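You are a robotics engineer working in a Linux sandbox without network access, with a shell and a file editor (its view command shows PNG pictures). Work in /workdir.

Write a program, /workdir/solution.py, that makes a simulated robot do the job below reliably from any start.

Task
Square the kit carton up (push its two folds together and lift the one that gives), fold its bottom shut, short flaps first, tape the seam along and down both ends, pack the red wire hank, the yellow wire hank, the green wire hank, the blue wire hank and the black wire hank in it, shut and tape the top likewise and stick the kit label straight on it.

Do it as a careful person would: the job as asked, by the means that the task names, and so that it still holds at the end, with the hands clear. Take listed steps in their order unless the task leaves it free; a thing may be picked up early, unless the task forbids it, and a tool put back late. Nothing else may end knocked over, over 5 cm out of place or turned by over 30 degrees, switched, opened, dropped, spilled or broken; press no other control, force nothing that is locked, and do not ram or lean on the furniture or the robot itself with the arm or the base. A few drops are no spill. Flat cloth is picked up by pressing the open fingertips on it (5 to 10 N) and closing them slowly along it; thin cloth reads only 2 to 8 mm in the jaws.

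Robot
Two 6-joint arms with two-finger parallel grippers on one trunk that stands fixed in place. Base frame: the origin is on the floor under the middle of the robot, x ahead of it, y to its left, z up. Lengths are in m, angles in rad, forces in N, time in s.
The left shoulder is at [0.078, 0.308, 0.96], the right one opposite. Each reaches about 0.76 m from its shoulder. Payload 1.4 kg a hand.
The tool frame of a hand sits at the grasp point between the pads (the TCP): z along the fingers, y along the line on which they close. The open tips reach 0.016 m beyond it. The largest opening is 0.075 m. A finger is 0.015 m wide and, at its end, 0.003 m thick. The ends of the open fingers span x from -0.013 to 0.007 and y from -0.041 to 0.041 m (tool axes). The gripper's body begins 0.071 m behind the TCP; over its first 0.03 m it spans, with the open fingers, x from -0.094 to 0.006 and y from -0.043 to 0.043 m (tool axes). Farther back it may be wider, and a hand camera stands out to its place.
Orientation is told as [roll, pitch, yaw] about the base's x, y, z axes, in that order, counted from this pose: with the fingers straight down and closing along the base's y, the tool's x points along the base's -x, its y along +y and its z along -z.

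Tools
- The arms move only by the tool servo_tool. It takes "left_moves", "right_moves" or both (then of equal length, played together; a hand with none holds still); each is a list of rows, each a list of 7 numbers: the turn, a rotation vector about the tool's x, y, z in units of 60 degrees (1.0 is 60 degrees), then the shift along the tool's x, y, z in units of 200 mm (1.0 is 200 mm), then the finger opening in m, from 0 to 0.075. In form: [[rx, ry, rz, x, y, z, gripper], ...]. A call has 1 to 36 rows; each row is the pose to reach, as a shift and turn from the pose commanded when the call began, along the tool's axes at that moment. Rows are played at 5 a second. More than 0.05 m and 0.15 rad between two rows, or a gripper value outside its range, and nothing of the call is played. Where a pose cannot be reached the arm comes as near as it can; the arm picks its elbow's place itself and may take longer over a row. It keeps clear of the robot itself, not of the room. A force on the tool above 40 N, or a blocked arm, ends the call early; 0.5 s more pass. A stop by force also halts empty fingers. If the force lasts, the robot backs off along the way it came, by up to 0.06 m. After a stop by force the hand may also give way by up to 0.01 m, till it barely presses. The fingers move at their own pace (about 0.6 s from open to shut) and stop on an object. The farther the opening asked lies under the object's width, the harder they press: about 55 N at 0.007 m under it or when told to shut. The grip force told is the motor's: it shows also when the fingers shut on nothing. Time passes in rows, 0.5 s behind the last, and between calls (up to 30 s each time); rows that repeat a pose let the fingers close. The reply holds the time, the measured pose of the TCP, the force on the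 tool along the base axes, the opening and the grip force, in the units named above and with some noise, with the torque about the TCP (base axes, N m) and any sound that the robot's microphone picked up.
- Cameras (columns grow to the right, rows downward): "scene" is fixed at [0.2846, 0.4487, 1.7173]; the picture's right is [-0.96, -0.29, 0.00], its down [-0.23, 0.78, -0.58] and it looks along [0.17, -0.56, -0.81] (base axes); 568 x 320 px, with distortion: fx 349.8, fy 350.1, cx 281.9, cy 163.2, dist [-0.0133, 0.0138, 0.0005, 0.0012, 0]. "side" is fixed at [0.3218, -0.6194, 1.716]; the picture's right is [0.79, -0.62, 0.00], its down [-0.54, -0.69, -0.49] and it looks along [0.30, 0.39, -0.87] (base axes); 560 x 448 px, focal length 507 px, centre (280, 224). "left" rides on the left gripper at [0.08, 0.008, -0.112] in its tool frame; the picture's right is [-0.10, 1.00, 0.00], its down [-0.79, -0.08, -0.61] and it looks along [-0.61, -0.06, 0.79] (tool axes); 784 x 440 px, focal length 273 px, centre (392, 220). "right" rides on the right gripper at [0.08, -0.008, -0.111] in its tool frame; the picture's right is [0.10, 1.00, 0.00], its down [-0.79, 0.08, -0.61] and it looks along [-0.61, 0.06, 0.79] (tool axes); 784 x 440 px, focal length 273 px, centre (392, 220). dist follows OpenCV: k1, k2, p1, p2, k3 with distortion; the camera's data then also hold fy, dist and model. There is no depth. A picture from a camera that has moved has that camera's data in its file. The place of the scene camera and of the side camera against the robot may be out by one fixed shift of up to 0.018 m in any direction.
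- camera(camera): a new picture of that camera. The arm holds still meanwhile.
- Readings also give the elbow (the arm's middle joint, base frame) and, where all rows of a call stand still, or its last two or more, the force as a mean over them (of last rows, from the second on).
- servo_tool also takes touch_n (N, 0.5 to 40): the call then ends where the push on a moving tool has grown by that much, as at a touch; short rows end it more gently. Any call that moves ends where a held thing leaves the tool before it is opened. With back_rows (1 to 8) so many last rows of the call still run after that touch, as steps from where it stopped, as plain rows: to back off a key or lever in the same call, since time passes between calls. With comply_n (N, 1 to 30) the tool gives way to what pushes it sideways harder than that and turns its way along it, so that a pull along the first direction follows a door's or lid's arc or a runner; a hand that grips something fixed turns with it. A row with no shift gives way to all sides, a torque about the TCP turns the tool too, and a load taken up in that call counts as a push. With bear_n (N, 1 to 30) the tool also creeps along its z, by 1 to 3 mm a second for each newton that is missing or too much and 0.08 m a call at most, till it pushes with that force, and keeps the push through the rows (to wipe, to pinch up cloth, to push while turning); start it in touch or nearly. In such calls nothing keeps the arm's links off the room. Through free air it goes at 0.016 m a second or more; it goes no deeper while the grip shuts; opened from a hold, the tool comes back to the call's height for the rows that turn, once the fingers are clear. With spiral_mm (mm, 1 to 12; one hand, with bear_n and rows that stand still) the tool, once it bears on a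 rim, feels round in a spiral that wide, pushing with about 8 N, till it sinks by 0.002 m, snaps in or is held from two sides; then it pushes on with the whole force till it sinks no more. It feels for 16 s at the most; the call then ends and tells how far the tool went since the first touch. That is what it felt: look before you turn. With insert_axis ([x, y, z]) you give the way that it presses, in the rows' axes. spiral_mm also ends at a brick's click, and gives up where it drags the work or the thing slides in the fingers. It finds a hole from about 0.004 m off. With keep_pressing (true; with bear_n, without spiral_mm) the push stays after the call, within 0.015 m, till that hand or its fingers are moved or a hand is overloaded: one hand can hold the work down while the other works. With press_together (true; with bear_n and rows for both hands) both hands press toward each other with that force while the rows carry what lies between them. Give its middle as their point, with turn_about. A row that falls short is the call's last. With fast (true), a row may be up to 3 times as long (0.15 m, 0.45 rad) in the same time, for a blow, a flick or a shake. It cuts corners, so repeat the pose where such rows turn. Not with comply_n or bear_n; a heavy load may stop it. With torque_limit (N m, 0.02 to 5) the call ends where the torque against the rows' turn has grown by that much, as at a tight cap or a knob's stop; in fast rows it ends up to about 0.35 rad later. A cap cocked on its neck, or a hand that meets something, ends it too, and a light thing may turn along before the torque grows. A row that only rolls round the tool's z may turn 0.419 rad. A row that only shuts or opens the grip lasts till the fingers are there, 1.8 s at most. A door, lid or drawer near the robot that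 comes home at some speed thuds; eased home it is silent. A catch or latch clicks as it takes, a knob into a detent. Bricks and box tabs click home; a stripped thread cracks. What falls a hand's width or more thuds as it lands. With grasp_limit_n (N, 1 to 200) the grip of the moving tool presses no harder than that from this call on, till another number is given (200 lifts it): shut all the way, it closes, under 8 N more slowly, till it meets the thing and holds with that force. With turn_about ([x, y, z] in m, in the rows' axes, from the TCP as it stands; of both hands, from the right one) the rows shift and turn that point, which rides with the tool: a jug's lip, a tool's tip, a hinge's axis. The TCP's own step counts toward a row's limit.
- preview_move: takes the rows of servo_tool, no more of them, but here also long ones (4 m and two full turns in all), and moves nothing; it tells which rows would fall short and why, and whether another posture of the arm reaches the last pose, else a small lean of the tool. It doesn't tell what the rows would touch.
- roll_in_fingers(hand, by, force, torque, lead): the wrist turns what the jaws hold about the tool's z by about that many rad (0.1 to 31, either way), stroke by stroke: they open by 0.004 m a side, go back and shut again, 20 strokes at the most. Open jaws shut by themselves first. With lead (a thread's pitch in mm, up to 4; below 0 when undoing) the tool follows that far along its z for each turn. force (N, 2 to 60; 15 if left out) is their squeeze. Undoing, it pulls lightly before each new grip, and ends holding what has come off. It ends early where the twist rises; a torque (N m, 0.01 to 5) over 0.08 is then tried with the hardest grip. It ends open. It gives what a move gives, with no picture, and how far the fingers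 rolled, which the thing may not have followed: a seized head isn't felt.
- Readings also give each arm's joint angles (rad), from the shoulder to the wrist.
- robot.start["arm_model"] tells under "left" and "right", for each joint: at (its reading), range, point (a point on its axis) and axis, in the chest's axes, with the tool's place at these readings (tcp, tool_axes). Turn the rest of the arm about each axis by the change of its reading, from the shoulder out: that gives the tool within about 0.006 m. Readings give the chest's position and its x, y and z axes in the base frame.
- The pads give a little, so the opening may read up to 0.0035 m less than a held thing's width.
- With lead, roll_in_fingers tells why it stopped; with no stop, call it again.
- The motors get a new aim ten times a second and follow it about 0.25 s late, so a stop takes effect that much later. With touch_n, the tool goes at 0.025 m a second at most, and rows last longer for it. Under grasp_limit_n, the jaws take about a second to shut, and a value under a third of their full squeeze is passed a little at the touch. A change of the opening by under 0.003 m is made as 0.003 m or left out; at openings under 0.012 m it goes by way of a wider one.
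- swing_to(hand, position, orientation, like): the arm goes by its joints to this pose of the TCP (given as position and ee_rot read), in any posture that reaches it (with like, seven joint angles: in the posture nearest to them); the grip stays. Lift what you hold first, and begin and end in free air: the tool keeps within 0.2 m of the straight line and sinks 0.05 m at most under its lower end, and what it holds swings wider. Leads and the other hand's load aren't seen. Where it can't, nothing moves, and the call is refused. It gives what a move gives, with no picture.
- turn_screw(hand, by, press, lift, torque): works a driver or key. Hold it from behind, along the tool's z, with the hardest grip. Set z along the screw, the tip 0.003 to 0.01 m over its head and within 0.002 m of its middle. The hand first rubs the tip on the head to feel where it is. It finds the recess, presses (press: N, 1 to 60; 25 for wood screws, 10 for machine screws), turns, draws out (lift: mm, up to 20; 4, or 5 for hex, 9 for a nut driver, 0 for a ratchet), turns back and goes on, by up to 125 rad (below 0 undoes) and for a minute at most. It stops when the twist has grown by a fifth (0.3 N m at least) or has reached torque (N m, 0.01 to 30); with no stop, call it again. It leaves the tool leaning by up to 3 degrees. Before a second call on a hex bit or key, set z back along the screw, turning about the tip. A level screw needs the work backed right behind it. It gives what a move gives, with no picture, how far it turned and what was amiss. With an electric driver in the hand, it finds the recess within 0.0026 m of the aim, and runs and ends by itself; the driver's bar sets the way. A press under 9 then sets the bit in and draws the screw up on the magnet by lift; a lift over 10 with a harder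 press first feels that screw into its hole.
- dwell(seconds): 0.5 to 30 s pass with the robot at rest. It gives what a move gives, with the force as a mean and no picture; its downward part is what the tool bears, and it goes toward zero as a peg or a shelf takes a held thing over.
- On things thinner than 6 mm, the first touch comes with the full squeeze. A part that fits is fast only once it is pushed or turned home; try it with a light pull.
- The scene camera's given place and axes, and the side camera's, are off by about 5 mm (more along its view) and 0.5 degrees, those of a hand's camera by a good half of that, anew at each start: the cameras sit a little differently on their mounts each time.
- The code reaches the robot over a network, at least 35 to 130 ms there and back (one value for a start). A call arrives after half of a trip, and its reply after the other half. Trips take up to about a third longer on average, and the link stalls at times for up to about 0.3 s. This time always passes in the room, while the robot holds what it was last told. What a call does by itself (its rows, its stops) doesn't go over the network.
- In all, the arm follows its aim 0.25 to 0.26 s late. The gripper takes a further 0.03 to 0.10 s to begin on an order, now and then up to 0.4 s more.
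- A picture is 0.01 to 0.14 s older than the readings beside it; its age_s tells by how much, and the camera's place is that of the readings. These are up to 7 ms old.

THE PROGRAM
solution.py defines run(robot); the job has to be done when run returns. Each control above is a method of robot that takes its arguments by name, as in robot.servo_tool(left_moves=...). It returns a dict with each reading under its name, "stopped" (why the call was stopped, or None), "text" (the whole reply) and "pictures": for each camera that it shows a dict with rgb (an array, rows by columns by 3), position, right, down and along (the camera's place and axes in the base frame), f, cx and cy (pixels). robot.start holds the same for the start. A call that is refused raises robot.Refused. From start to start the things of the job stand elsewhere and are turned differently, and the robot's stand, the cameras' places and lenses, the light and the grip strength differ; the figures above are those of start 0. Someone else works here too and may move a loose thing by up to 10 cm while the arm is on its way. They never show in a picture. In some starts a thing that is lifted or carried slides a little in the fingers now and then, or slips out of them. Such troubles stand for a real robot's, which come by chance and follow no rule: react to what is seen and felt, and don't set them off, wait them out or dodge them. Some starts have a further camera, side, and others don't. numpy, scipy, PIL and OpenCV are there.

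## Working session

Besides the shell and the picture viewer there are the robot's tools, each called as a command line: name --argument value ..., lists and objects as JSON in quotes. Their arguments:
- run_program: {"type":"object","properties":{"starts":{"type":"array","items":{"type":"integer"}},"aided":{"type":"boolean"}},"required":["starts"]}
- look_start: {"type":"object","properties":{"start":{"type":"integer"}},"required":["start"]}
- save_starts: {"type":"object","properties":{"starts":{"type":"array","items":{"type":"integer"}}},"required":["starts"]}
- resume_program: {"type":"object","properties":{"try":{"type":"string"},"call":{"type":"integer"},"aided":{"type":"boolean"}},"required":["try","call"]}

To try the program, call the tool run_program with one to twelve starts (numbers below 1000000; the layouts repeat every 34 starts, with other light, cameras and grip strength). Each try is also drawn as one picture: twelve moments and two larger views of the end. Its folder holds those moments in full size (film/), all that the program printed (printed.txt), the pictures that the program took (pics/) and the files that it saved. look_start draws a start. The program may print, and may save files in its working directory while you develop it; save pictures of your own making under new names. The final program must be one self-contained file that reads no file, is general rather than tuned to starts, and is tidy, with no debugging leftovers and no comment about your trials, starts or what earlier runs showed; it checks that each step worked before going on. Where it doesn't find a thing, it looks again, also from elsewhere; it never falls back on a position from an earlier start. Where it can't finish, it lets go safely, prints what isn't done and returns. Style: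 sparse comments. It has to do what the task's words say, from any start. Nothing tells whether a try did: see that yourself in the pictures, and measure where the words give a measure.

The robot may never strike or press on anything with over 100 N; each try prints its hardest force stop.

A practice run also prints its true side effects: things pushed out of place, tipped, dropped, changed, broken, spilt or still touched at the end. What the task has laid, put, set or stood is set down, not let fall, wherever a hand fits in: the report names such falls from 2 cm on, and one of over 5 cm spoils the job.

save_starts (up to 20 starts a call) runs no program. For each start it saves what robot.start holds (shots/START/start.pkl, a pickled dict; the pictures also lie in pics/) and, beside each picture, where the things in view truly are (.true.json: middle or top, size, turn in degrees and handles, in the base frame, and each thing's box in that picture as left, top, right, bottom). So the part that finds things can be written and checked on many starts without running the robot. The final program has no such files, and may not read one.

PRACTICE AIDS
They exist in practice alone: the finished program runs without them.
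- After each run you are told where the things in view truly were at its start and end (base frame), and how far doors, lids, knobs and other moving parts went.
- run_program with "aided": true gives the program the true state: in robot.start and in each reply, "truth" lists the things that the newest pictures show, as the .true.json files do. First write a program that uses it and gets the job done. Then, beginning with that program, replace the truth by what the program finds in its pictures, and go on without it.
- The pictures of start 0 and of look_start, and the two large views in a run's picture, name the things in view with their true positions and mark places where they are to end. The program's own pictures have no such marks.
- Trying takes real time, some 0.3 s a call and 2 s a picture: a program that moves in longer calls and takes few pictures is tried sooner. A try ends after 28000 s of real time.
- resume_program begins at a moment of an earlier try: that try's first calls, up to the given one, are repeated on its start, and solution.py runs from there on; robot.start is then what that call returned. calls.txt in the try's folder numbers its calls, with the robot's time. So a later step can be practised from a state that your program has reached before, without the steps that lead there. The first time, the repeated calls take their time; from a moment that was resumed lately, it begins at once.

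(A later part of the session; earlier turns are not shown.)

```bash
cd /workdir; sed -n 520,1097p src/job.py | cut -c1-220 | head -c 29500
```

```text
                return
            if eyes.carton.state[[5, 7]].max() > rad(25):
                self.shove_box(place, seam)
                continue
            if not self.confirm({L: (vec(0.36, 0.15, 1.02), None, None), R: as_found(0.06, 0.05)}, self.hinge_height() + 0.11):
                continue
            rig.move({R: [as_found(0.04), as_found()]})
            rig.go(R, g=0, hold=4)
            start = np.r_[eyes.carton.origin[:2], heading(seam) + wrap(heading(eyes.carton.along(seam + az(rad(70)))) - heading(seam))]
            poses = self.way_round(start, np.r_[(place + 0.005 * unit(way))[:2], heading(seam)])
            rig.move({R: [as_found(0.008)] + [on_flap(pose, az(pose[2]), 0.008) for pose in poses]})
            rig.settle(R)
            rig.go(R, R.p - 0.008 * Z)
            rig.go(R, g=0.04, hold=3)
            rig.go(R, R.p + 0.06 * Z)
            eyes.carton.state[:3] = *place[:2], heading(seam)
            self.locate()
        raise Failed('the box cannot be set in its place')

    def fold_pair(self, long, most, place, seam):
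        """Fold two opposite flaps in, one with each hand."""
        rig, eyes = self.rig, self.eyes

        def across():
            return cross(Z, eyes.carton.along()) if long else eyes.carton.along(Y)

        def on(hand, *args, **more):
            c = at_height(eyes.carton.origin, self.hinge_height() + BOARD * long)
            return self.finger_on_flap(hand, c, across(), (WIDE if long else LONG) / 2, *args, **more)
        for _ in range(4):
            self.carry_box(place, seam, exactly=long)
            if self.confirm({h: on(h, 0, out=0.04, up=0.08) for h in self.hands}, self.hinge_height() + 0.12):
                break
        rig.move({h: [on(h, 0, out=0.03, up=0.07)] for h in self.hands})
        left_to_do = self.hands
        for _ in range(4):
            rest = {h: np.degrees(eyes.carton.bend(h.sign * across())) for h in left_to_do}
            going = [h for h in left_to_do if rest[h] > max(rest.values()) - 25]
            rig.move({h: [on(h, 0, out=0.02), on(h, max(rest[h] - 10, 0), out=0.02)] for h in going})
            rig.settle(*going)
            for sweep in np.linspace(1 / 16, 1, 16).reshape(4, 4):
                if going:
                    rig.move({h: [on(h, rest[h] + k * (most - rest[h]), min(k * most / 3, 7.5 if long else 5)) for k in sweep]
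                              for h in going}, step=0.012)
                    stalled = [h for h in going if max((h.p - h.pos) @ unit(h.push[:3]), h.pos[2] - h.p[2]) > 0.022]
                    going = [h for h in going if h not in stalled]
                    if stalled:
                        rig.move({h: [on(h, 0, out=0.02, up=0.01)] for h in stalled}, step=0.015)
            left_to_do = [h for h in left_to_do if h not in going]
            if not left_to_do:
                return on
            for h in going:
                eyes.carton.state[eyes.carton.flap(h.sign * across())] = rad(most)
            eyes.see_carton(eyes.carton)
        rig.move({h: [on(h, 0, out=0.02, up=0.02), on(h, 0, out=0.04, up=0.08)] for h in self.hands}, step=0.015)

    def fold_short(self):
        """Fold the short flaps so far in that they spring back to level."""
        rig, eyes = self.rig, self.eyes
        place, seam = (self.berth, -self.left.arm.outward(self.berth)) if eyes.carton.sealed else (self.bench, Y)
        for _ in range(3):
            on = self.fold_pair(False, 157, place, seam)
            if on:
                rig.call('dwell', seconds=5)
                rig.move({h: [on(h, 125), on(h, 100), on(h, 70, up=0.04)] for h in self.hands}, step=0.012)
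            folded = copy(eyes.carton)
            folded.state[[4, 6]] = rad(87)
            self.overlook(folded.origin, 0.27)
            self.locate(folded, eyes.carton)
            if eyes.carton.state[[4, 6]].min() > rad(76):
                return
        raise Failed('the short flaps do not stay folded')

    def lid(self):
        """Middle of the shut flaps' top, the seam's direction and the one to its left."""
        box = self.eyes.carton
        return at_height(box.origin, self.hinge_height() + 0.005), box.along(), cross(Z, box.along())

    def bar(self, across, up=0.0, force=0.0, along=-0.06, lean=62):
        """The shut left fingers, laid from the left onto the top of the box."""
        c, s, w = self.lid()
        slant = np.interp(self.spot[0], (0.42, 0.465), (-0.1, 0.3))
        return tip(c + along * s + across * w + (up + 0.003) * Z, tool_axes(leaning(-w, lean) + slant * s, x=-s), 0, -force * Z)

    def hold_down(self, ahead=0.0):
        self.rig.go(self.left, push=self.left.firmly(ahead * self.lid()[1] - Z))

    def fold_long(self):
        """Shut the long flaps and leave the left fingers lying across both."""
        rig, eyes, L, R = self.rig, self.eyes, self.left, self.right
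        for _ in range(3):
            if self.fold_pair(True, 92, self.spot, seam_at(R, self.spot, eyes.carton.sealed)):
                w, shut = self.lid()[2], copy(eyes.carton)
                rig.move({L: [self.bar(0.025, 0.008, 2, -0.005, 40), self.bar(0.02, 0.008, 2), self.bar(-0.015, 0.007, 2), self.bar(-0.015, 0, 3)]}, step=0.015)
                self.hold_down()
                rig.move({R: [(R.p + 0.04 * Z - 0.03 * w, None, None), (R.p + 0.1 * Z - 0.12 * w, None, OPEN)]})
                shut.state[4:] = np.pi / 2
                if eyes.see_carton(shut, most=0.35) and eyes.carton.state[4:].min() > rad(78):
                    return
                self.let_go_of_lid()
            self.sprung_open()
            if eyes.carton.state[[4, 6]].min() < rad(84) and eyes.carton.state[[5, 7]].max() < rad(25):
                self.fold_short()
        raise Failed('the long flaps cannot be shut')

    def let_go_of_lid(self):
        L = self.left
        self.rig.move({L: [(L.p + 0.025 * Z, None, None), self.bar(0.18, 0.12, lean=35)]})

    def sprung_open(self):
        """Find the box again after its long flaps were let go."""
        shapes = [copy(self.eyes.carton) for _ in range(4)]
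        for shape, angles in zip(shapes, product((45, 10), (45, 10))):
            shape.state[[5, 7]] = rad(angles)
        self.overlook(shapes[0].origin, 0.27)
        if not self.eyes.find_carton(shapes):
            self.locate(*shapes)

    def gun_pose(self, gun, up=0.0):
        return gun.origin + gun.axes @ GRIP + up * Z, gun.axes @ on_handle()

    def has_gun(self):
        return 0.016 < self.right.opening < 0.028

    def take_gun(self):
        """Grip it by its handle and bring it over the box; lay it back and grip anew if it slides in the fingers."""
        rig, eyes, R = self.rig, self.eyes, self.right
        for attempt in range(8):
            gun = eyes.gun
            rig.travel({R: [(*self.gun_pose(gun, 0.13), OPEN)]})
            rig.settle(R)
            if not eyes.see_fixture('gun', eyes.find_gun):
                rig.travel({R: [self.gaze(R, gun.origin + 0.05 * (attempt % 3 - 1) * Y, 0.33)]})
                eyes.see_fixture('gun', eyes.find_gun)
                continue
            print('gun moved', eyes.gun.state - gun.state)
            if gun.gap(eyes.gun) > 0.02:
                continue
            if not self.gun_rest or not self.gun_fell and self.gun_rest.gap(eyes.gun) > 0.035:
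                self.gun_rest = eyes.gun
            rig.go(R, *self.gun_pose(eyes.gun, 0.06))
            rig.settle(R)
            rig.go(R, *self.gun_pose(eyes.gun), step=0.015)
            rig.go(R, g=0, hold=3)
            if self.has_gun():
                butt, self.gun_fell = eyes.butt(), False
                ahead, _, up = (R.pos - eyes.gun.origin) @ eyes.gun.axes
                grip, lean = vec(ahead, GRIP[1], up + 0.0035), np.degrees(np.arcsin(R.rot[:, 2] @ eyes.gun.axes[:, 0]))
                # jaws that come down askew turn the gun part of the way toward their own lean
                lean -= 0.4 * short_of(3, np.degrees(np.arcsin(abs(R.rot[2, 1]))))
                self.gun_hand, self.to_roller = on_handle(lean), ROLLER - grip
                R.weight = 4.5, self.gun_hand.T @ (vec(-0.005, -0.01, 0.026) - grip)
                rig.go(R, R.p + 0.2 * Z)
                rig.travel({R: [self.roller_pose(0.13, 0.02, 28)]})
                slid = eyes.butt() - butt
                print('slid', slid, grip, lean)
                if self.has_gun() and np.less(np.abs(slid), (32, 18)).all():
                    self.gun_hand = on_handle(lean + slid[0] / 8)
                    return
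                self.put_gun_back()
            else:
                rig.go(R, g=OPEN, hold=3)
                rig.go(R, R.p + 0.1 * Z)
        raise Failed('the tape gun cannot be gripped')

    def put_gun_back(self):
        rig, R = self.rig, self.right
        p, rot = self.gun_pose(self.gun_rest)
        rig.travel({R: [(p + 0.24 * Z, rot, None), (p + 0.12 * Z, rot, None)]})
        if self.has_gun():
            rig.go(R, p + 0.02 * Z)
            rig.settle(R)
            rig.go(R, p - 0.002 * Z, step=0.005)
        R.weight, self.gun_fell = None, not self.has_gun()
        if not self.gun_fell:
            rig.go(R, p, hold=2)
            rig.go(R, g=0.06, hold=3)
        rig.go(R, p + 0.12 * Z, g=0.06)

    def roller_pose(self, along, up, tilt, down=0, ahead=0, aside=0.0):
        """Waypoint with the gun's roller on the seam, pressing down and ahead with these forces."""
        c, s, w = self.lid()
        e1, e2 = leaning(s, tilt), leaning(s, tilt + 90)
        G, force = np.column_stack([e1, e2, cross(e1, e2)]), ahead * s - down * Z
        lever = G @ self.to_roller
        return c + along * s + (aside + self.trim - roller_drift(along)) * w + (0.012 + up) * Z - lever, G @ self.gun_hand, None, np.r_[force, cross(lever, force)]

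    def roller(self):
        """Where the roller is, in the terms of roller_pose: along, aside and up."""
        c, s, w = self.lid()
        p = np.array([s, w, Z]) @ (self.right.pos + self.right.rot @ self.gun_hand.T @ self.to_roller - c)
        return p + vec(0, roller_drift(p[0]), -0.012)

    def roll(self, *poses, **options):
        """Move the roller through these poses and steer it back toward the seam; gives what was heard."""
        self.rig.heard = ''
        self.rig.move({self.right: [self.roller_pose(*pose) for pose in poses]}, **{'step': 0.008, **options})
        print('roller', self.roller())
        self.trim = np.clip(self.trim - 0.5 * self.roller()[1], -0.012, 0.012)
        return self.rig.heard

    def tape_far_half(self, push):
        """Stick the end on the far wall, roll up it and onto the seam. True if tape is heard to run off there."""
        rig, box, L, R, s = self.rig, self.eyes.carton, self.left, self.right, self.lid()[1]
        self.trim = 0
        rig.move({R: [self.roller_pose(0.13, -0.066, 17)]}, step=0.02)
        rig.settle(R)
        self.hold_down(0.35)
        self.roll((0.112, -0.066, 17), (0.112, -0.066, 17, 0, -push, -0.004), step=0.006, hold=3)
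        self.roll((0.112, -0.03, 20, -1.5, -push))
        box.state[:2] += np.clip(self.roller()[0] - 0.112, -0.05, 0) * s[:2]
        held = L.pos
        self.roll((0.112, -0.018, 21, -2), (0.115, 0.012, 25), (0.096, 0.012, 25))
        self.trim = 0
        heard = self.roll((0.094, 0.003, 25, 3), (0.09, 0, 25, 7, 0, 0.002))
        if self.roller()[2] < -0.012:
            return False
        heard += self.roll((0.07, 0, 26, 7, -2), (0.045, 0, 29, 7, -2), (0.042, 0, 29, 7, 0))
        box.state[:2] += (L.pos - held) @ s * s[:2]
        return 'rip' in heard

    def tape_near_half(self, push):
        """Make way with the left hand, roll on and down the near wall, and tip the blade in."""
        rig, L, R = self.rig, self.left, self.right
        rig.move({L: [self.bar(-0.015, 0.022), self.bar(0.05, 0.022), self.bar(0.05, 0.004), self.bar(0.05, 0, 3)]}, step=0.015)
        self.hold_down()
        self.roll((0.01, 0, 33, 7, -2))
        self.roll((-0.03, 0, 39, 7, -2))
        self.roll((-0.075, 0, 46, 7, -2))
        edge = -0.125
        self.roll((-0.095, 0, 49, 4, -2), (edge, 0.002, 50, 0, -1.5))
        while self.roller()[0] > -0.124 and edge > -0.15:
            edge -= 0.007
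            self.roll((edge, 0.002, 50, 0, -1.5))
        rig.move({L: [self.bar(0.05, 0.02), self.bar(0, 0.02, along=-0.02), self.bar(0, 0.004, along=-0.02), self.bar(0, 0, 3, -0.02)]}, step=0.015)
        self.hold_down(-0.3)
        self.trim = 0
        self.roll((edge + 0.003, -0.022, 50, 2, -1), (-0.112, -0.026, 50, 2, 1, 0.003), (-0.112, -0.028, 50, 1, push - 1, 0.008))
        for up in (-0.046, -0.068):
            self.roll((-0.112, up, 50, 2, push, 0.008))
        for tilt in (38, 33, 28):
            if 'snap' in self.roll((-0.112, -0.068, tilt, 0, push - 1, -0.006), swing=0.04, hold=2):
                break
        rig.move({R: [self.roller_pose(-0.135, -0.062, 38), self.roller_pose(-0.135, 0.03, 30)]}, step=0.02)
        self.let_go_of_lid()

    def tail_tint(self, view, end):
        """How much redder that end wall is under the seam than beside it."""
        c, s, w = self.lid()
        wall = np.array([[c + 0.1 * end * s + b * w - d * Z for d in np.linspace(0.015, 0.033, 12)] for b in np.linspace(-0.05, 0.05, 41)])
        redness = view.sample(view.redness, view.project(wall)).mean(1)
        print('tail', redness[16:25].mean() - np.percentile(redness, 25))
        return redness[16:25].mean() - np.percentile(redness, 25)

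    def seam_taped(self):
        """True if the lid is shut and tape shows all along the seam."""
        eyes, (L, R), (c, s, w) = self.eyes, self.hands, self.lid()
        self.fly({R: (c - 0.17 * s - 0.04 * w + 0.1 * Z, facing(s, 10), OPEN), L: self.gaze(L, c + 0.06 * w)}, c[2] + 0.08)
        if not eyes.see_carton(eyes.carton):
            return False
        c, s, w = self.lid()
        seam = np.array([c + a * s + b * w for a in np.linspace(-0.09, 0.09, 19) for b in (-0.008, 0.008)])
        covered = np.any([view.shows('tape', seam) for view in eyes.views.values()], 0).mean()
        print('cover', covered)
        return covered > 0.9

    def ends_taped(self):
        """True if the tape also shows down both end walls."""
        rig, eyes, (L, R), (c, s, w) = self.rig, self.eyes, self.hands, self.lid()
        if self.tail_tint(eyes.views['right'], -1) < 0.14:
            return False
        sidelong = tool_axes(leaning(turn(Z, rad(67)) @ s, 74), x=s) @ turn(Z, rad(28))
        above = c + 0.07 * s - 0.04 * w + 0.13 * Z, sidelong, 0
        rig.travel({L: [self.home(L)], R: [above, (c + 0.18 * s + 0.075 * Z, sidelong, 0)]}, hold=2)
        view = eyes.look('right')[0]
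        rig.travel({R: [above, self.home(R)]})
        return self.tail_tint(view, 1) > 0.05

    def seal(self):
        rig, eyes, L, R = self.rig, self.eyes, self.left, self.right
        shut = False
        for push in (6, 6.5, 7, 7, 7):
            self.take_gun()
            if self.tape_far_half(push):
                self.tape_near_half(push)
                self.put_gun_back()
                if self.seam_taped():
                    shut = True
                    if self.ends_taped():
                        return
            else:
                self.roll((self.roller()[0] + 0.005, 0.04, 28), step=0.02)
                self.put_gun_back()
                if eyes.see_carton(eyes.carton, most=0.35) and norm(eyes.carton.origin - self.spot) < 0.025:
                    continue
                self.let_go_of_lid()
            if shut:
                self.overlook(eyes.carton.origin, 0.27)
                self.locate()
                self.carry_box(self.spot, seam_at(R, self.spot, eyes.carton.sealed), exactly=True)
                self.fly({L: self.bar(-0.015, 0.06), R: self.home(R)}, self.hinge_height() + 0.08)
                rig.move({L: [self.bar(-0.015, 0.005), self.bar(-0.015, 0, 3)]}, step=0.015)
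                self.hold_down()
            else:
                self.sprung_open()
                self.fold_long()
        raise Failed('the tape does not lie as it should')

    def tip_over(self):
        """Hang the box between two fingertips, so that it swings onto its far end wall, and set it down."""
        rig, eyes = self.rig, self.eyes

        def through(*steps, **options):
            rig.move({h: [at_wall(h, middle, ahead, *more) for middle, *more in steps] for h in self.hands}, **options)
        for _ in range(5):
            if eyes.carton.rest == 'on end':
                return
            c, ahead, across = self.lid()
            if not self.confirm({h: at_wall(h, c - 0.06 * ahead + 0.05 * Z, ahead, 0.06) for h in self.hands}):
                continue
            c, ahead, across = self.lid()
            start = at_height(c, TABLE + 0.102) - 0.06 * ahead
            end = at_height(c, TABLE + 0.158) + max(-0.025, eyes.front + 0.1 - c[0]) * ahead
            through((start, 0.02))
            rig.settle(*self.hands)
            through((start,), (start, 0, 8), step=0.006, hold=2)
            through((start + 0.05 * Z + 0.015 * ahead, 0, 8), (start + 0.09 * Z + 0.025 * ahead, 0, 8),
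                    (start + 0.122 * Z + 0.025 * ahead, 0, 8), (end + 0.06 * Z + 0.015 * ahead, 0, 8), step=0.012, hold=3)
            through((end + 0.02 * Z + 0.015 * ahead, 0, 8), (end, 0, 8), step=0.008)
            through((end, 0, 1), (end, 0.025), (end + 0.09 * Z, 0.06), step=0.015)
            self.locate(Carton('on end', end, heading(across), sealed=True, give=(2, 4, 4)), eyes.carton)
        raise Failed('the box cannot be turned over')

    def set_upright(self):
        """Take the box that lies on its end wall by the upper flap and stand it on its bottom."""
        rig, L, R = self.rig, self.left, self.right
        for _ in range(5):
            box = self.eyes.carton
            if box.rest == 'upright':
                return
            u, v = -box.axes.T[:2]

            def pitch(angle):
                return turn(u, -rad(angle)) @ tool_axes(v * np.cos(rad(10)) - u * np.sin(rad(10)), x=u)
            grip = at_height(box.origin, TABLE + 0.205) + 0.01 * u - 0.097 * v
            back = -0.05 * pitch(25)[:, 2]
            if not self.confirm({L: (vec(0.36, 0.15, 1.02), DOWN, None), R: (grip + back + 0.06 * u + 0.04 * Z, pitch(40), 0.05)}):
                continue
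            rig.go(R, grip + back, pitch(25))
            rig.settle(R)
            rig.go(R, grip)
            rig.go(R, g=0, hold=4)
            out = L.arm.outward(self.berth)
            top = at_height(self.berth, TABLE + 0.147) + 0.102 * out
            hang = turn(Z, heading(out) - heading(v)) @ pitch(90)
            rig.move({R: [(grip + 0.05 * Z + 0.03 * v, pitch(45), 0), (grip + 0.04 * Z + 0.08 * v, pitch(80), 0), (top + 0.08 * Z, hang, 0)]})
            rig.go(R, top, step=0.01)
            rig.go(R, g=0.04, hold=3)
            rig.go(R, top + 0.08 * Z)
            self.locate(Carton('upright', self.berth, heading(out), sealed=True, give=(2, 6, 6)), box)
        raise Failed('the box cannot be stood on its bottom')

    def put_in(self, along, across, height):
        """Lower the held hank into the box, the hand's camera astride a long flap. False if it was lost on the way."""
        rig, L, box = self.rig, self.left, self.eyes.carton
        side = np.sign(across) * cross(Z, box.along(box.origin - L.arm.base))
        self.over(L, box.origin, tool_axes(leaning(box.along(box.origin - L.arm.base), 20), x=side), None, 1.0)
        self.eyes.see_carton(box)
        box = self.eyes.carton
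        if L.opening < THINNEST:
            return False
        out = box.along(box.origin - L.arm.base)
        side = np.sign(across) * cross(Z, out)
        slot = at_height(box.origin, TABLE + height) + along * out + abs(across) * side
        for lean in range(12 * (along > 0), 36, 2):
            R = tool_axes(leaning(out, lean) + (0.03 if abs(across) > 0.03 else -0.18) * side, x=side)
            if L.arm.ik(*tip(slot, R)[:2])[1] > 0.05:
                break
        entry = np.clip(0.09 * np.tan(rad(lean)) - along, -0.01, 0.025) * out
        way = [tip(at_height(slot, TABLE + z) + k * entry - back * side, R)
               for z, k, back in ((0.19, 1, 0.025), (0.14, 1, 0.022), (0.095, 1, 0.003), (0.06, 1, 0), (height, 0, 0))]
        rig.move({L: way[:1]}, step=0.015)
        rig.move({L: way[1:]}, step=0.012)
        held = L.opening > THINNEST
        rig.go(L, g=min(L.opening + 0.012, OPEN), hold=2)
        rig.move({L: way[3::-1]}, step=0.02)
        return held

    def shows_in_box(self, colour):
        L, box = self.left, self.eyes.carton
        self.rig.move({L: [(at_height(L.p, max(L.p[2], SAFE)), None, OPEN), (at_height(box.origin - 0.025 * L.R[:, 0], SAFE), None, None)]})
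        floor = box.origin + sheet((0.085, 0.055), box.state[2], 41) + 0.025 * Z
        view = self.eyes.look('left')[0]
        print('in box', colour, [round(100 * view.shows(c, floor).mean()) for c in COLOURS])
        return view.shows(colour, floor).mean() > 0.02

    def pack(self):
        eyes, L, R = self.eyes, self.left, self.right
        for colour, slot in zip(COLOURS, SLOTS):
            for _ in range(5):
                self.carry_box(self.berth, -L.arm.outward(self.berth))
                watch = self.gaze(R, eyes.carton.origin - 0.14 * Y + 0.08 * Z, 0.3)
                if norm(R.p - watch[0]) > 0.03:
                    self.fly({R: watch})
                if self.take_hank(colour, SAFE) is R:
                    self.park(R, colour, [block(p, SAFE, radius=0.125) for p in (eyes.carton.origin, self.spot)], SAFE)
                    continue
                held = self.put_in(*slot)
                if self.shows_in_box(colour) and (held or not eyes.see_hank(colour, eyes.fix)):
                    break
                self.find_hank(colour, L)
            else:
                raise Failed(f'the {colour} hank cannot be put in')
            del eyes.hanks[colour]

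    def label_pose(self, hold, up, slope, g=0.0):
        """Waypoint of the hand that lays the label on the flap at its side, the label's far end first."""
        hand, roll, skew = hold
        c, s, w = self.lid()
        toward, hanging = turn(Z, rad(skew)) @ s, 0.08 * turn(w, rad(slope + 2)) @ s
        ahead = min(-up / hanging[2], 1) ** 2 * (0.08 * s - hanging * LEVEL) - 0.035 * s
        return tip(c + 0.032 * hand.sign * w + ahead + up * Z, turn(w, rad(slope)) @ tool_axes(toward, x=roll * cross(Z, toward)), g, None, -roll)

    def label_grip(self):
        """The least awkward pinch at the label's end: how awkward, the hand with its roll and skew, and its pose."""
        label, lid = self.eyes.label, self.lid()[0][2]
        end = at_height(label.origin, LABEL_Z) - 0.034 * label.axes[:, 0]
        blocks, points, options = self.eyes.carton.blocks() + label.blocks()[:1], hand_points(0.026), []
        points = points[(points[:, 2] < -0.02) & (points[:, 2] > -0.15)]
        for hand, roll, pitch, skew in product(self.hands, (1, -1), (15, 25, 35, 45, 55), (-45, -30, -15, 0, 15, 30)):
            toward = turn(Z, rad(skew)) @ label.axes[:, 0]
            p, R = tip(end, tool_axes(leaning(toward, 90 - pitch), x=roll * cross(Z, toward)))[:2]
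            laying = [self.label_pose((hand, roll, skew), *how)[:2] for how in ((0.017, 44), (0.1, 40), (0.006, 58))]
            margin = min(hand.arm.ik(*pose)[1] for pose in [(p, R), (p - 0.03 * R[:, 2], R), (p + 0.06 * Z, R), *laying])
            room = min(clearance(p + points @ R.T, blocks).min(), (laying[0][0] + points @ laying[0][1].T)[:, 2].min() - lid + 0.01)
            options.append((pitch + 0.8 * abs(skew) + 300 * short_of(margin, 0.15) + 3000 * short_of(room, 0.016), (hand, roll, skew), end, R))
        return min(options, key=lambda o: o[0])

    def make_room(self):
        """Shove the box aside if it keeps the hands from the label."""
        eyes, box, seam = self.eyes, self.eyes.carton, seam_at(self.right, self.spot, True)
        options = [(self.label_grip()[0] - 21, box.origin, box.along())]
        for place in self.spot + np.array([(0, 0, 0), (0, -0.05, 0), (-0.04, 0.05, 0)]):
            if place[0] > eyes.front + 0.09 and clearance(place + sheet((0.1, 0.07), heading(seam)), eyes.fixtures()).min() > 0.015:
                eyes.carton = copy(box)
                eyes.carton.state[:3] = *place[:2], heading(seam)
                options.append((self.label_grip()[0], place, seam))
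        eyes.carton = box
        print('grip', [round(o[0]) for o in options])
        self.carry_box(*min(options, key=lambda o: o[0])[1:], exactly=True)

    def see_label(self):
        """Look at the feeder and the box: True if the label is on the feeder."""
        eyes, L, R = self.eyes, self.left, self.right
        self.fly({L: self.gaze(L, at_height(eyes.label.origin, LABEL_Z) + 0.05 * Y), R: self.gaze(R, self.lid()[0] - 0.05 * Y)})
        return eyes.see_fixture('label', eyes.find_label)

    def take_label(self):
        rig, eyes = self.rig, self.eyes
        for _ in range(5):
            label, (_, hold, end, R) = eyes.label, self.label_grip()
            hand, other = hold[0], self.hands[hold[0] is self.left]
            print(hand.side, hold[1:], np.degrees(np.arcsin(-R[2, 2])))
            self.fly({other: self.gaze(other, max(self.lid()[0], end, key=lambda p: p[1] * other.sign) + 0.28 * other.sign * Y)})
            self.fly({hand: tip(end - 0.03 * R[:, 2] + 0.12 * Z, R, 0.026)})
            rig.move({hand: [tip(end - 0.03 * R[:, 2] + 0.05 * Z, R)]}, step=0.02)
            rig.settle(hand)
            if not eyes.see_fixture('label', eyes.find_label):
                self.see_label()
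            elif label.gap(eyes.label) < 0.015:
                break
        else:
            raise Failed('the label is not to be seen on the feeder')
        print('label moved', eyes.label.state - label.state)
        end, R = end + eyes.label.origin - label.origin, turn(Z, eyes.label.state[2] - label.state[2]) @ R
        rig.move({hand: [tip(end - 0.03 * R[:, 2], R)]}, step=0.015)
        rig.settle(hand)
        rig.move({hand: [tip(end, R)]}, step=0.008)
        rig.go(hand, g=0, hold=3)
        rig.move({hand: [tip(end + up * Z + ahead * R[:, 2] * LEVEL, R) for up, ahead in ((0.02, 0.003), (0.05, 0.01), (0.11, 0))]}, step=0.008)
        self.hold = hold

    def lay_label(self):
        """Lay it down, then draw the open fingers back just over the lid, so that they slide off its glue."""
        rig, hold = self.rig, self.hold
        hand = hold[0]
        rig.travel({hand: [self.label_pose(hold, 0.11, 40)]})
        self.eyes.see_carton(self.eyes.carton)
        rig.move({hand: [self.label_pose(hold, up, 40) for up in (0.11, 0.07)]}, step=0.015)
        rig.settle(hand)
        rig.move({hand: [self.label_pose(hold, up, slope) for up, slope in ((0.05, 40), (0.04, 40), (0.028, 42), (0.014, 44))]}, step=0.006)
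        rig.move({hand: [self.label_pose(hold, up, slope, 0.016) for up, slope in ((0.014, 44), (0.006, 52))]}, step=0.003)
        s = self.lid()[1]
        rig.move({hand: [(hand.p + up * Z - back * s, None, None) for up, back in ((0, 0.028), (0.02, 0.034), (0.08, 0.034))]}, step=0.005)

    def label_on_lid(self):
        self.overlook(self.eyes.carton.origin, 0.25)
        self.locate()
        c, s, w = self.lid()
        views, label = self.eyes.look(), Label(*(c + 0.032 * self.hold[0].sign * w)[:2], heading(s))
        label.height = c[2]
        return label if self.eyes.borne_out(label.search(views, step=0.012).refine(views), views) else None

    def rub_label(self, label):
        rig, R, (s, w) = self.rig, self.right, label.axes.T[:2]

        def on(along, across, up=0.0, force=0.0):
            return tip(at_height(label.origin, label.height + 0.002 + up) + along * s + across * w, facing(s, 12), 0, -force * Z)
        self.fly({self.left: self.home(self.left), R: on(0, 0, 0.05)})
        strokes = (0, 0), (0.04, 0), (0.04, 0.018), (-0.04, 0.018), (-0.04, -0.018), (0.04, -0.018), (0.03, 0), (-0.04, 0)
        rig.move({R: [on(0, 0, 0.01), on(0, 0)] + [on(*p, 0, 6) for p in strokes] + [on(-0.04, 0, 0.01), on(-0.04, 0, 0.06)]}, step=0.008)

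    def stick_label(self):
        for _ in range(4):
            if self.see_label():
                self.locate()
                self.make_room()
                self.take_label()
            if self.hold:
                self.lay_label()
                label = self.label_on_lid()
                if label:
                    self.rub_label(label)
                    label = self.label_on_lid() or label
                    skew = abs(wrap(label.state[2] - self.eyes.carton.state[2], np.pi))
                    print('skew', np.degrees(skew))
                    if skew > rad(10):
                        raise Failed('the label sits askew')
                    return
        raise Failed('the label is not on the box')

    def return_gun(self):
        """Lay the gun back in its place if it slipped from the fingers and lies elsewhere."""
        for _ in range(3):
            if self.gun_fell:
                self.fly({self.right: self.gaze(self.right, self.gun_rest.origin, 0.33)})
                if self.eyes.see_fixture('gun', self.eyes.find_gun) and self.gun_rest.gap(self.eyes.gun) < 0.03:
                    return
                self.take_gun()
                self.put_gun_back()

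    def finish(self):
        self.fly({h: self.home(h) for h in self.hands})

    de
```

```bash
cd /workdir; python dev/sum.py 107_start100 | cut -c1-220 | tail -60
```

```text
107_start100: {survey .784} G141 [.   .05] L196 [.09 .03] [1x s802 m1]@18 clear_hanks@68 square_up [7x s142 m4]@142 stand_up [3x s152 m9]@164 fold_short [2x s115 m6]@183 fold_long STOP#311:fold_pair:562 [16x s50 m54]@318
```

```bash
cd /workdir; tail -30 src/job.py; tail -20 runs/107_start100/log.txt | cut -c1-250; cat dev/show.sh; ls runs/107_start100 | head -20; wc -l runs/107_start100/log.txt; cat runs/107_start100/printed.txt | tail -20 | cut -c1-250
```

```text
        for hand in self.hands:
            if hand.g == 0 and hand.opening > THINNEST:
                self.rig.go(hand, at_height(hand.p, TABLE + 0.025), step=0.01, touch_n=8)
            self.rig.go(hand, g=max(hand.g, min(hand.opening + 0.02, OPEN)), hold=3)
        self.finish()


STEPS = (('find the things', Job.survey, Job.plan),
         ('square the carton up', Job.clear_hanks, Job.square_up, Job.stand_up),
         ('fold its bottom shut', Job.fold_short, Job.fold_long),
         ('tape its bottom', Job.seal),
         ('pack the hanks', Job.tip_over, Job.set_upright, Job.pack),
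         ('fold its top shut', Job.fold_short, Job.fold_long),
         ('tape its top', Job.seal),
         ('stick the label on', Job.stick_label),
         ('leave the tape gun in its place', Job.return_gun, Job.finish))


def run(robot):
    job = Job(Rig(robot))
    for k, (_, *actions) in enumerate(STEPS):
        try:
            for action in actions:
                action(job)
        except (Failed, robot.Refused) as trouble:
            print(f'Stopped, as {trouble}. Not done:', ', '.join(step[0] for step in STEPS[k:]))
            with suppress(Failed, robot.Refused):
                job.let_go()
            return
    print('The kit is packed, taped and labelled.')
#720 t925.3 carry_box:534  R[0.503 -0.307 0.952] F[-0. -1. -4.] o0.04 e[2 0 5][0 -1 0]
#721 cam left
#722 cam right
#723 cam scene
#724 cam side
Carton upright [ 0.501 -0.316] [-8. 92. 90.  4. 90. 10.] 85 [0.17 0.18]
Traceback (most recent call last):
  File "/workdir/dev/harness.py", line 76, in play
    try: (name(job,*args) if callable(name) else getattr(job,name)(*args))
                                                 ~~~~~~~~~~~~~~~~~^^^^^^^
  File "/workdir/src/job.py", line 611, in fold_long
    if self.fold_pair(True, 92, self.spot, seam_at(R, self.spot, eyes.carton.sealed)):
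       ~~~~~~~~~~~~~~^^^^^^^^^^^^^^^^^^^^^^^^^^^^^^^^^^^^^^^^^^^^^^^^^^^^^^^^^^^^^^^^
  File "/workdir/src/job.py", line 550, in fold_pair
    self.carry_box(place, seam, exactly=long)
    ~~~~~~~~~~~~~~^^^^^^^^^^^^^^^^^^^^^^^^^^^
  File "/workdir/src/job.py", line 537, in carry_box
    raise Failed('the box cannot be set in its place')
kin.Failed: the box cannot be set in its place

#!/bin/bash
# show.sh RUN from to [width]: log lines between two call numbers
awk -v a=$2 -v b=$3 '/^#[0-9]+ /{n=substr($1,2)+0} n>=a && n<=b' /workdir/runs/$1/log.txt | grep -v "cam [a-z]*$\|CHECKP" | sed 's/ o0.0 / /g; s/{.stops so far.*//; s/STOP stopped in row/STOP/; s/\([^0-9]\)0\.\([0-9]\)/\1.\2/g; s/\. / /g; s/\.\]/]/g; s/the force on the tool passed its limit/force/; s/the arm was blocked[^|]*/blocked /; s/ t[0-9.]* / /; s/ o.02[12][0-9]*//; s/{.heard.: .\([^}]*\).}/<\1>/; s/{.\(left\|right\) hand out of reach[^(]*/REACH/' | cut -c1-${4:-170}
c002_left.jpg
c002_left.pkl
c003_right.jpg
c003_right.pkl
c005_left.jpg
c005_left.pkl
c006_right.jpg
c006_right.pkl
c008_left.jpg
c008_left.pkl
c009_right.jpg
c009_right.pkl
c011_left.jpg
c011_left.pkl
c012_right.jpg
c012_right.pkl
c014_left.jpg
c014_left.pkl
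c015_right.jpg
c015_right.pkl
885 runs/107_start100/log.txt
FAILED Failed('the box cannot be set in its place')
```

```bash
cd /workdir/dev; ./show.sh 107_start100 600 724 150 | head -130; grep -n "^plan" ../runs/107_start100/log.txt ../runs/107_start100/printed.txt
```

```text
#600 fold_pair:562  L[.519 -.173 .842] F[-11 19 4] e[7 25 -40][6 3 3] R[.497 -.29 .877] F[4 -9 4] e[-5 -6 -11][-2 1 0]  | FTF=4 KTF=56 C[.535, -.185, 
#601 fold_pair:562  L[.525 -.187 .84 ] F[-12 19 9] e[15 24 -26][4 1 4] R[.497 -.281 .854] F[-1 -4 7] e[-7 -10 -17][-3 2 -1]  | KTF=85 C[.542, -.201, .
#602 fold_pair:562  L[.528 -.201 .837] F[-5 10 10] e[19 14 -7][1 -1 4] R[.496 -.274 .829] F[0 -2 6] e[-9 -8 -22][-3 3 -1]  | KTF=94 C[.544, -.219, .78
#603 fold_long:613  L[.444 -.223 .809] F[-12 12 4] e[-5 12 -37][4 3 1]  | KTF=59 C[.509, -.249, .787] yaw-8.0 tilt90
#604 hold_down:605  L[.443 -.22 .793] F[-5 7 3] e[-6 16 -53][6 4 1]
#605 fold_long:615  R[.486 -.387 .951] F[-11 7 -3] o.075 e[0 -2 1][0 0 0]  | KTF=48 C[.509, -.263, .787] yaw-9.0 tilt90
Carton upright [ .491 -.332] [-12  91  90  90  90  90] 47 [.01 .44]
#610 let_go_of_lid:627  L[.477 -.048 .972] F[-0 0 -6] e[-1 -1 1][0 0 0]
#611 fly:116  L[.406 -.06 1.039] F[9 -7 3] e[-2 2 -2][0 1 0] R[.362 -.308 1.042] F[6 -2 5] e[2 1 1][0 -1 0]
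Carton upright [ .492 -.332] [171  92  90   8  90   7] 119 [.04 .21]
#616 fly:116  L[.364 .151 1.021] F[6 -4 4] e[4 1 1][0 0 0] R[.48 -.403 .943] F[-10 4 -5] o.0497 e[-1 0 -4][0 0 0]
Carton upright [ .49  -.337] [171  93  90   6  90   2] 91 [.07 .21]
#621 carry_box:526  R[.48 -.406 .883] F[1 1 4] o.0497 e[1 2 -4][0 1 0]
#622 carry_box:527  R[.48 -.407 .88 ] F[2 1 3] e[2 1 -7][0 0 0]
#623 carry_box:530  R[.5 -.311 .894] F[-12 -2 -2] e[-2 -4 -1][0 0 0]  | KTF=52 C[.509, -.219, .787] yaw-3.0 tilt90
#624 carry_box:531  R[.502 -.303 .894] F[-11 -1 -2] e[0 3 -1][0 0 0]  | KTF=50
#625 carry_box:531  R[.502 -.307 .893] F[11 1 1] e[0 0 -2][0 0 0]
#626 carry_box:532  R[.504 -.306 .89 ] F[1 0 4] e[2 0 3][0 0 0]
#627 carry_box:533  R[.504 -.306 .89 ] F[0 0 0] o.04 e[2 1 3][0 -1 0]  | KTF=48 C[.514, -.239, .787] yaw-7.0 tilt90
#628 carry_box:534  R[.505 -.307 .951] F[1 1 -4] o.04 e[3 -1 4][0 -1 0]
Carton upright [ .499 -.309] [-8 92 90  6 90  5] 80 [.21 .17]
#633 fly:116  L[.363 .15 1.021] F[7 -3 4] e[3 0 1][0 0 0] R[.49 -.382 .944] F[13 -2 3] o.0501 e[1 -1 -3][0 0 0]
Carton upright [ .497 -.311] [-8 92 90  2 90  6] 89 [.07 .24]
#638 carry_box:526  R[.487 -.383 .881] F[1 1 4] o.0501 e[0 -1 -6][0 1 0]
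#639 carry_box:527  R[.489 -.383 .881] F[0 1 3] e[1 -1 -6][0 0 0]
#640 carry_box:530  R[.5 -.306 .893] F[-11 -1 -2] e[-2 1 -2][0 1 0]  | KTF=50 C[.514, -.236, .787] yaw-7.0 tilt90
#641 carry_box:532  R[.501 -.306 .886] F[0 -0 4] e[0 1 -1][0 0 0]
#642 carry_box:533  R[.502 -.306 .885] F[-0 -1 4] o.04 e[0 1 -2][0 0 0]  | C[.515, -.242, .787] yaw-8.0 tilt90
#643 carry_box:534  R[.505 -.306 .953] F[1 -0 -3] o.04 e[3 0 6][0 -1 0]
Carton upright [ .498 -.314] [-8 92 90  4 90  7] 82 [.2  .18]
#648 fly:116  L[.362 .15 1.02 ] F[6 -2 4] e[2 0 0][0 0 0] R[.488 -.388 .946] F[11 -2 2] o.0501 e[1 -2 -1][0 0 -1]
Carton upright [ .498 -.314] [-9 92 90  3 90  6] 94 [.06 .25]
#653 carry_box:526  R[.486 -.383 .881] F[-1 -2 2] o.0501 e[-1 1 -6][0 1 0]
#654 carry_box:527  R[.488 -.383 .881] F[-0 -1 3] e[1 2 -6][0 0 0]
#655 carry_box:530  R[.5 -.305 .895] F[-11 -1 -2] e[-2 1 0][0 0 0]  | C[.518, -.227, .787] yaw-7.0 tilt90
#656 carry_box:532  R[.501 -.306 .886] F[-1 -0 5] e[0 1 -1][0 0 0]
#657 carry_box:533  R[.503 -.306 .885] F[1 -0 4] o.04 e[1 1 -2][0 0 0]  | C[.517, -.241, .787] yaw-7.0 tilt90
#658 carry_box:534  R[.504 -.306 .95 ] F[0 0 -4] o.04 e[2 0 3][0 -1 0]
Carton upright [ .501 -.313] [-8 92 90  5 90  6] 81 [.21 .17]
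#663 fly:116  L[.362 .151 1.02 ] F[5 -2 3] e[2 1 0][0 0 -1] R[.489 -.386 .944] F[12 -2 3] o.0501 e[-2 -1 -3][0 0 0]
Carton upright [ .501 -.313] [-8 92 90  2 90  6] 91 [.07 .23]
#668 carry_box:526  R[.49 -.385 .883] F[0 0 3] o.0501 e[-1 -1 -4][0 0 0]
#669 carry_box:527  R[.491 -.385 .883] F[-2 0 3] e[0 -1 -4][0 0 0]
#670 carry_box:530  R[.501 -.305 .895] F[-11 -1 -2] e[-1 1 0][0 0 0]  | C[.517, -.238, .787] yaw-7.0 tilt90
#671 carry_box:532  R[.502 -.305 .887] F[1 -1 4] e[1 1 0][0 0 0]
#672 carry_box:533  R[.503 -.305 .885] F[0 -1 4] o.04 e[1 1 -2][0 0 0]  | C[.517, -.241, .787] yaw-7.0 tilt90
#673 carry_box:534  R[.504 -.305 .953] F[-0 -1 -4] o.04 e[2 1 6][0 -1 0]
Carton upright [ .501 -.313] [-7 92 90  5 90  8] 84 [.19 .18]
#678 fly:116  L[.361 .152 1.019] F[4 -2 2] e[1 2 -1][0 0 0] R[.489 -.385 .944] F[11 -1 2] o.0501 e[-3 -1 -3][0 1 -1]
Carton upright [ .503 -.312] [-8 92 90  3 90  5] 90 [.06 .24]
#683 carry_box:526  R[.49 -.382 .884] F[-1 -1 4] o.0501 e[-3 2 -3][0 1 0]
#684 carry_box:527  R[.49 -.382 .884] F[-2 -1 3] e[-3 2 -3][0 0 0]
#685 carry_box:530  R[.501 -.306 .895] F[-11 -2 -3] e[-1 0 0][0 0 0]  | C[.522, -.224, .787] yaw-9.0 tilt90
#686 carry_box:532  R[.5 -.306 .882] F[0 -1 4] e[-2 0 -5][0 1 0]
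#687 carry_box:533  R[.502 -.305 .882] F[-2 -1 2] o.04 e[0 1 -5][0 0 0]  | C[.518, -.243, .787] yaw-8.0 tilt90
#688 carry_box:534  R[.503 -.305 .955] F[2 -0 -2] o.04 e[1 1 8][0 -1 0]
Carton upright [ .503 -.314] [-8 92 90  5 90  6] 82 [.2  .18]
#693 fly:116  L[.361 .151 1.019] F[4 -2 2] e[1 1 -1][0 0 -1] R[.487 -.386 .945] F[12 -2 2] o.0501 e[-5 -1 -2][0 1 0]
Carton upright [ .501 -.315] [-9 92 90  3 90  6] 96 [.07 .23]
#698 carry_box:526  R[.487 -.386 .884] F[-1 1 3] o.0501 e[-2 0 -3][0 1 0]
#699 carry_box:527  R[.487 -.386 .883] F[-1 1 3] e[-2 0 -4][0 1 0]
#700 carry_box:530  R[.5 -.308 .893] F[-12 -2 -2] e[-2 -1 -2][0 0 0]
#701 carry_box:531  R[.503 -.305 .896] F[-11 -1 -2] e[2 1 1][0 0 0]
#702 carry_box:532  R[.502 -.306 .886] F[0 -1 3] e[0 1 -1][0 0 0]
#703 carry_box:533  R[.503 -.306 .885] F[1 -1 4] o.04 e[1 1 -2][0 0 0]
#704 carry_box:534  R[.504 -.306 .952] F[1 -2 -4] o.04 e[2 1 5][0 -1 0]
Carton upright [ .501 -.314] [-9 92 90  4 90  7] 88 [.2  .18]
#709 fly:116  L[.361 .151 1.02 ] F[4 -1 1] e[1 1 0][0 -1 -1] R[.491 -.389 .945] F[11 -2 1] o.0501 e[1 -4 -2][0 0 0]
Carton upright [ .501 -.314] [-9 92 90  2 90  6] 95 [.06 .25]
#714 carry_box:526  R[.489 -.388 .884] F[-1 -0 2] o.0501 e[-1 -3 -3][0 1 0]
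#715 carry_box:527  R[.49 -.388 .883] F[-3 1 2] e[0 -3 -4][0 0 0]
#716 carry_box:530  R[.499 -.307 .892] F[-11 -1 -2] e[-3 -1 -3][0 1 0]  | C[.519, -.239, .787] yaw-8.0 tilt90
#717 carry_box:531  R[.502 -.307 .895] F[-11 -1 -2] e[0 0 0][0 0 0]
#718 carry_box:532  R[.499 -.307 .881] F[1 0 3] e[-3 0 -6][0 1 0]
#719 carry_box:533  R[.5 -.307 .881] F[1 -1 3] o.04 e[-2 0 -6][0 0 0]  | C[.518, -.245, .787] yaw-8.0 tilt90
#720 carry_box:534  R[.503 -.307 .952] F[-0 -1 -4] o.04 e[2 0 5][0 -1 0]
Carton upright [ .501 -.316] [-8 92 90  4 90 10] 85 [.17 .18]
Traceback (most recent call last):
  File "/workdir/dev/harness.py", line 76, in play
    try: (name(job,*args) if callable(name) else getattr(job,name)(*args))
                                                 ~~~~~~~~~~~~~~~~~^^^^^^^
  File "/workdir/src/job.py", line 611, in fold_long
    if self.fold_pair(True, 92, self.spot, seam_at(R, self.spot, eyes.carton.sealed)):
       ~~~~~~~~~~~~~~^^^^^^^^^^^^^^^^^^^^^^^^^^^^^^^^^^^^^^^^^^^^^^^^^^^^^^^^^^^^^^^^
  File "/workdir/src/job.py", line 550, in fold_pair
    self.carry_box(place, seam, exactly=long)
    ~~~~~~~~~~~~~~^^^^^^^^^^^^^^^^^^^^^^^^^^^
  File "/workdir/src/job.py", line 537, in carry_box
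    raise Failed('the box cannot be set in its place')
kin.Failed: the box cannot be set in its place

../runs/107_start100/log.txt:29:plan [ 0.4  -0.2   0.74] [ 0.4  -0.13  0.74] [ 0.39 -0.1   0.74] [ 0.51 -0.24  0.74]
```

```bash
cd /workdir/dev; ./show.sh 107_start100 560 606 210; ls ../runs/107_start100 | grep jpg | awk -F'[c_]' '$2>575 && $2<650' | tr '\n' ' '; cat t85.py | head -30
```

```text
#560 fold_pair:562  L[.34 -.091 .834] F[-15 18 12] e[-38 42 -25][11 8 -3] R[.492 -.246 .856] F[11 -8 5] e[39 -30 -3][-4 -10 0]  | C[.476, -.119, .787] yaw-47.0 tilt90
#561 fold_pair:562  L[.333 -.096 .835] F[-15 18 16] e[-46 37 11][9 9 -4] R[.508 -.26 .84 ] F[14 -10 8] e[57 -45 16][-6 -14 -1]  | C[.478, -.126, .787] yaw-44.0 tilt90
#562 fold_pair:562  L[.325 -.088 .839] F[-13 16 18] e[-40 30 41][6 8 -4] R[.517 -.27 .841] F[3 -7 20] e[51 -39 44][-5 -12 -2]
#563 fold_pair:567  L[.329 -.075 .907] F[6 -9 -0] e[3 0 0][0 0 0] R[.51 -.275 .915] F[3 0 -3] e[7 -2 8][0 -2 0]  | LTF=-1 RTF=-1 C[.478, -.123, .787] yaw-45.0 tilt90
Carton upright [ .423 -.169] [-45  94 -10   1  -2   3] 112 [.02 .09]
#568 fold_pair:574  L[.309 -.066 .975] F[2 1 -6] e[-1 1 -2][0 0 0] R[.532 -.283 .978] F[2 1 -2] e[5 -1 1][0 -1 0]
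#569 fly:116  L[.317 .016 1.039] F[-1 -2 -5] e[-1 1 -3][1 0 0] R[.272 -.265 1.04 ] F[2 -2 5] e[1 1 -1][0 0 0]
Carton upright [ .421 -.174] [-47  91  87  -2  87   5] 117 [.01 .21]
== fold_long
#574 fly:116  L[.361 .15 1.021] F[7 -4 5] e[1 0 1][0 0 0] R[.37 -.223 .946] F[-5 -5 -3] o.0504 e[2 0 -1][0 0 0]
Carton upright [ .421 -.172] [-45  92  87  -2  87   4] 110 [.07 .22]
#579 carry_box:526  R[.368 -.224 .888] F[0 0 3] o.0504 e[-2 -1 1][0 0 0]
#580 carry_box:527  R[.37 -.223 .888] F[-0 -0 4] o.0026 e[0 0 1][0 0 0]  | KTF=0 C[.479, -.126, .789] yaw-45.0 tilt91
#581 carry_box:530  R[.502 -.318 .89 ] F[-11 2 -4] o.0026 e[-3 -3 -5][-1 1 0]  | C[.528, -.175, .789] yaw-8.0 tilt90
#582 carry_box:531  R[.503 -.315 .896] F[-2 -0 -7] o.0026 e[-2 0 1][0 1 0]  | C[.527, -.174, .792] yaw-8.0 tilt89
#583 carry_box:532  R[.504 -.315 .888] F[3 -0 4] o.0026 e[-1 -1 1][0 0 0]  | C[.529, -.174, .789] yaw-8.0 tilt90
#584 carry_box:533  R[.505 -.314 .887] F[2 -1 3] o.0396 e[0 0 0][0 0 0]  | KTF=5 C[.529, -.174, .787] yaw-7.0 tilt90
#585 carry_box:534  R[.507 -.314 .953] F[0 -1 -5] o.0396 e[2 0 6][0 -1 0]
Carton upright [ .514 -.244] [-9 92 87  1 87  5] 106 [.06 .21]
#590 fly:116  L[.525 -.123 .969] F[-14 11 -4] e[2 -4 -7][0 0 0] R[.486 -.366 .979] F[-12 6 -4] e[-2 -1 -2][0 0 0]
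Carton upright [ .515 -.243] [-9 91 87  4 87  2] 87 [.06 .21]
#595 fold_pair:553  L[.527 -.131 .969] F[-10 8 -0] e[5 -3 2][-1 -1 0] R[.49 -.352 .969] F[6 -4 3] e[-1 2 -2][0 0 0]
#596 fold_pair:558  L[.522 -.141 .889] F[-14 11 -1] e[0 -2 -8][0 1 0] R[.493 -.345 .898] F[-1 -1 3] e[0 -1 -3][0 0 0]
#597 fold_pair:559  L[.523 -.141 .897] F[18 -11 -0] e[1 -2 -1][0 -1 0] R[.492 -.345 .897] F[11 -6 0] e[-1 -1 -4][0 1 0]
#598 fold_pair:559  R[.492 -.345 .898] F[8 -4 -0] e[-1 -1 -3][0 0 0]
#599 fold_pair:562  L[.511 -.171 .879] F[4 8 7] e[-4 8 -15][2 2 1] R[.495 -.304 .894] F[8 -10 3] e[-4 -1 -4][0 1 0]  | FTF=15 KTF=24
#600 fold_pair:562  L[.519 -.173 .842] F[-11 19 4] e[7 25 -40][6 3 3] R[.497 -.29 .877] F[4 -9 4] e[-5 -6 -11][-2 1 0]  | FTF=4 KTF=56 C[.535, -.185, .787] yaw-11.0 tilt90
#601 fold_pair:562  L[.525 -.187 .84 ] F[-12 19 9] e[15 24 -26][4 1 4] R[.497 -.281 .854] F[-1 -4 7] e[-7 -10 -17][-3 2 -1]  | KTF=85 C[.542, -.201, .787] yaw-17.0 tilt90
#602 fold_pair:562  L[.528 -.201 .837] F[-5 10 10] e[19 14 -7][1 -1 4] R[.496 -.274 .829] F[0 -2 6] e[-9 -8 -22][-3 3 -1]  | KTF=94 C[.544, -.219, .787] yaw-22.0 tilt90
#603 fold_long:613  L[.444 -.223 .809] F[-12 12 4] e[-5 12 -37][4 3 1]  | KTF=59 C[.509, -.249, .787] yaw-8.0 tilt90
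#604 hold_down:605  L[.443 -.22 .793] F[-5 7 3] e[-6 16 -53][6 4 1]
#605 fold_long:615  R[.486 -.387 .951] F[-11 7 -3] o.075 e[0 -2 1][0 0 0]  | KTF=48 C[.509, -.263, .787] yaw-9.0 tilt90
c576_right.jpg c577_scene.jpg c578_side.jpg c586_left.jpg c587_right.jpg c588_scene.jpg c589_side.jpg c591_left.jpg c592_right.jpg c593_scene.jpg c594_side.jpg c606_left.jpg c607_right.jpg c608_scene.jpg c609_side.jpg c612_left.jpg c613_right.jpg c614_scene.jpg c615_side.jpg c617_left.jpg c618_right.jpg c619_scene.jpg c620_side.jpg c629_left.jpg c630_right.jpg c631_scene.jpg c632_side.jpg c634_left.jpg c635_right.jpg c636_scene.jpg c637_side.jpg c644_left.jpg c645_right.jpg c646_scene.jpg c647_side.jpg c649_left.jpg from vis import *
import sys
ims=[]
for a in sys.argv[1:]:
    run,n=a.split(':'); n=int(n)
    f=glob.glob(f'/workdir/runs/{run}/c{n:03d}_*.jpg')[0]
    im=cv2.imread(f); im=cv2.resize(im,(588,330)) ; cv2.putText(im,a,(3,14),0,.5,(0,255,255),1); ims.append(im)
grid(ims,3)
```

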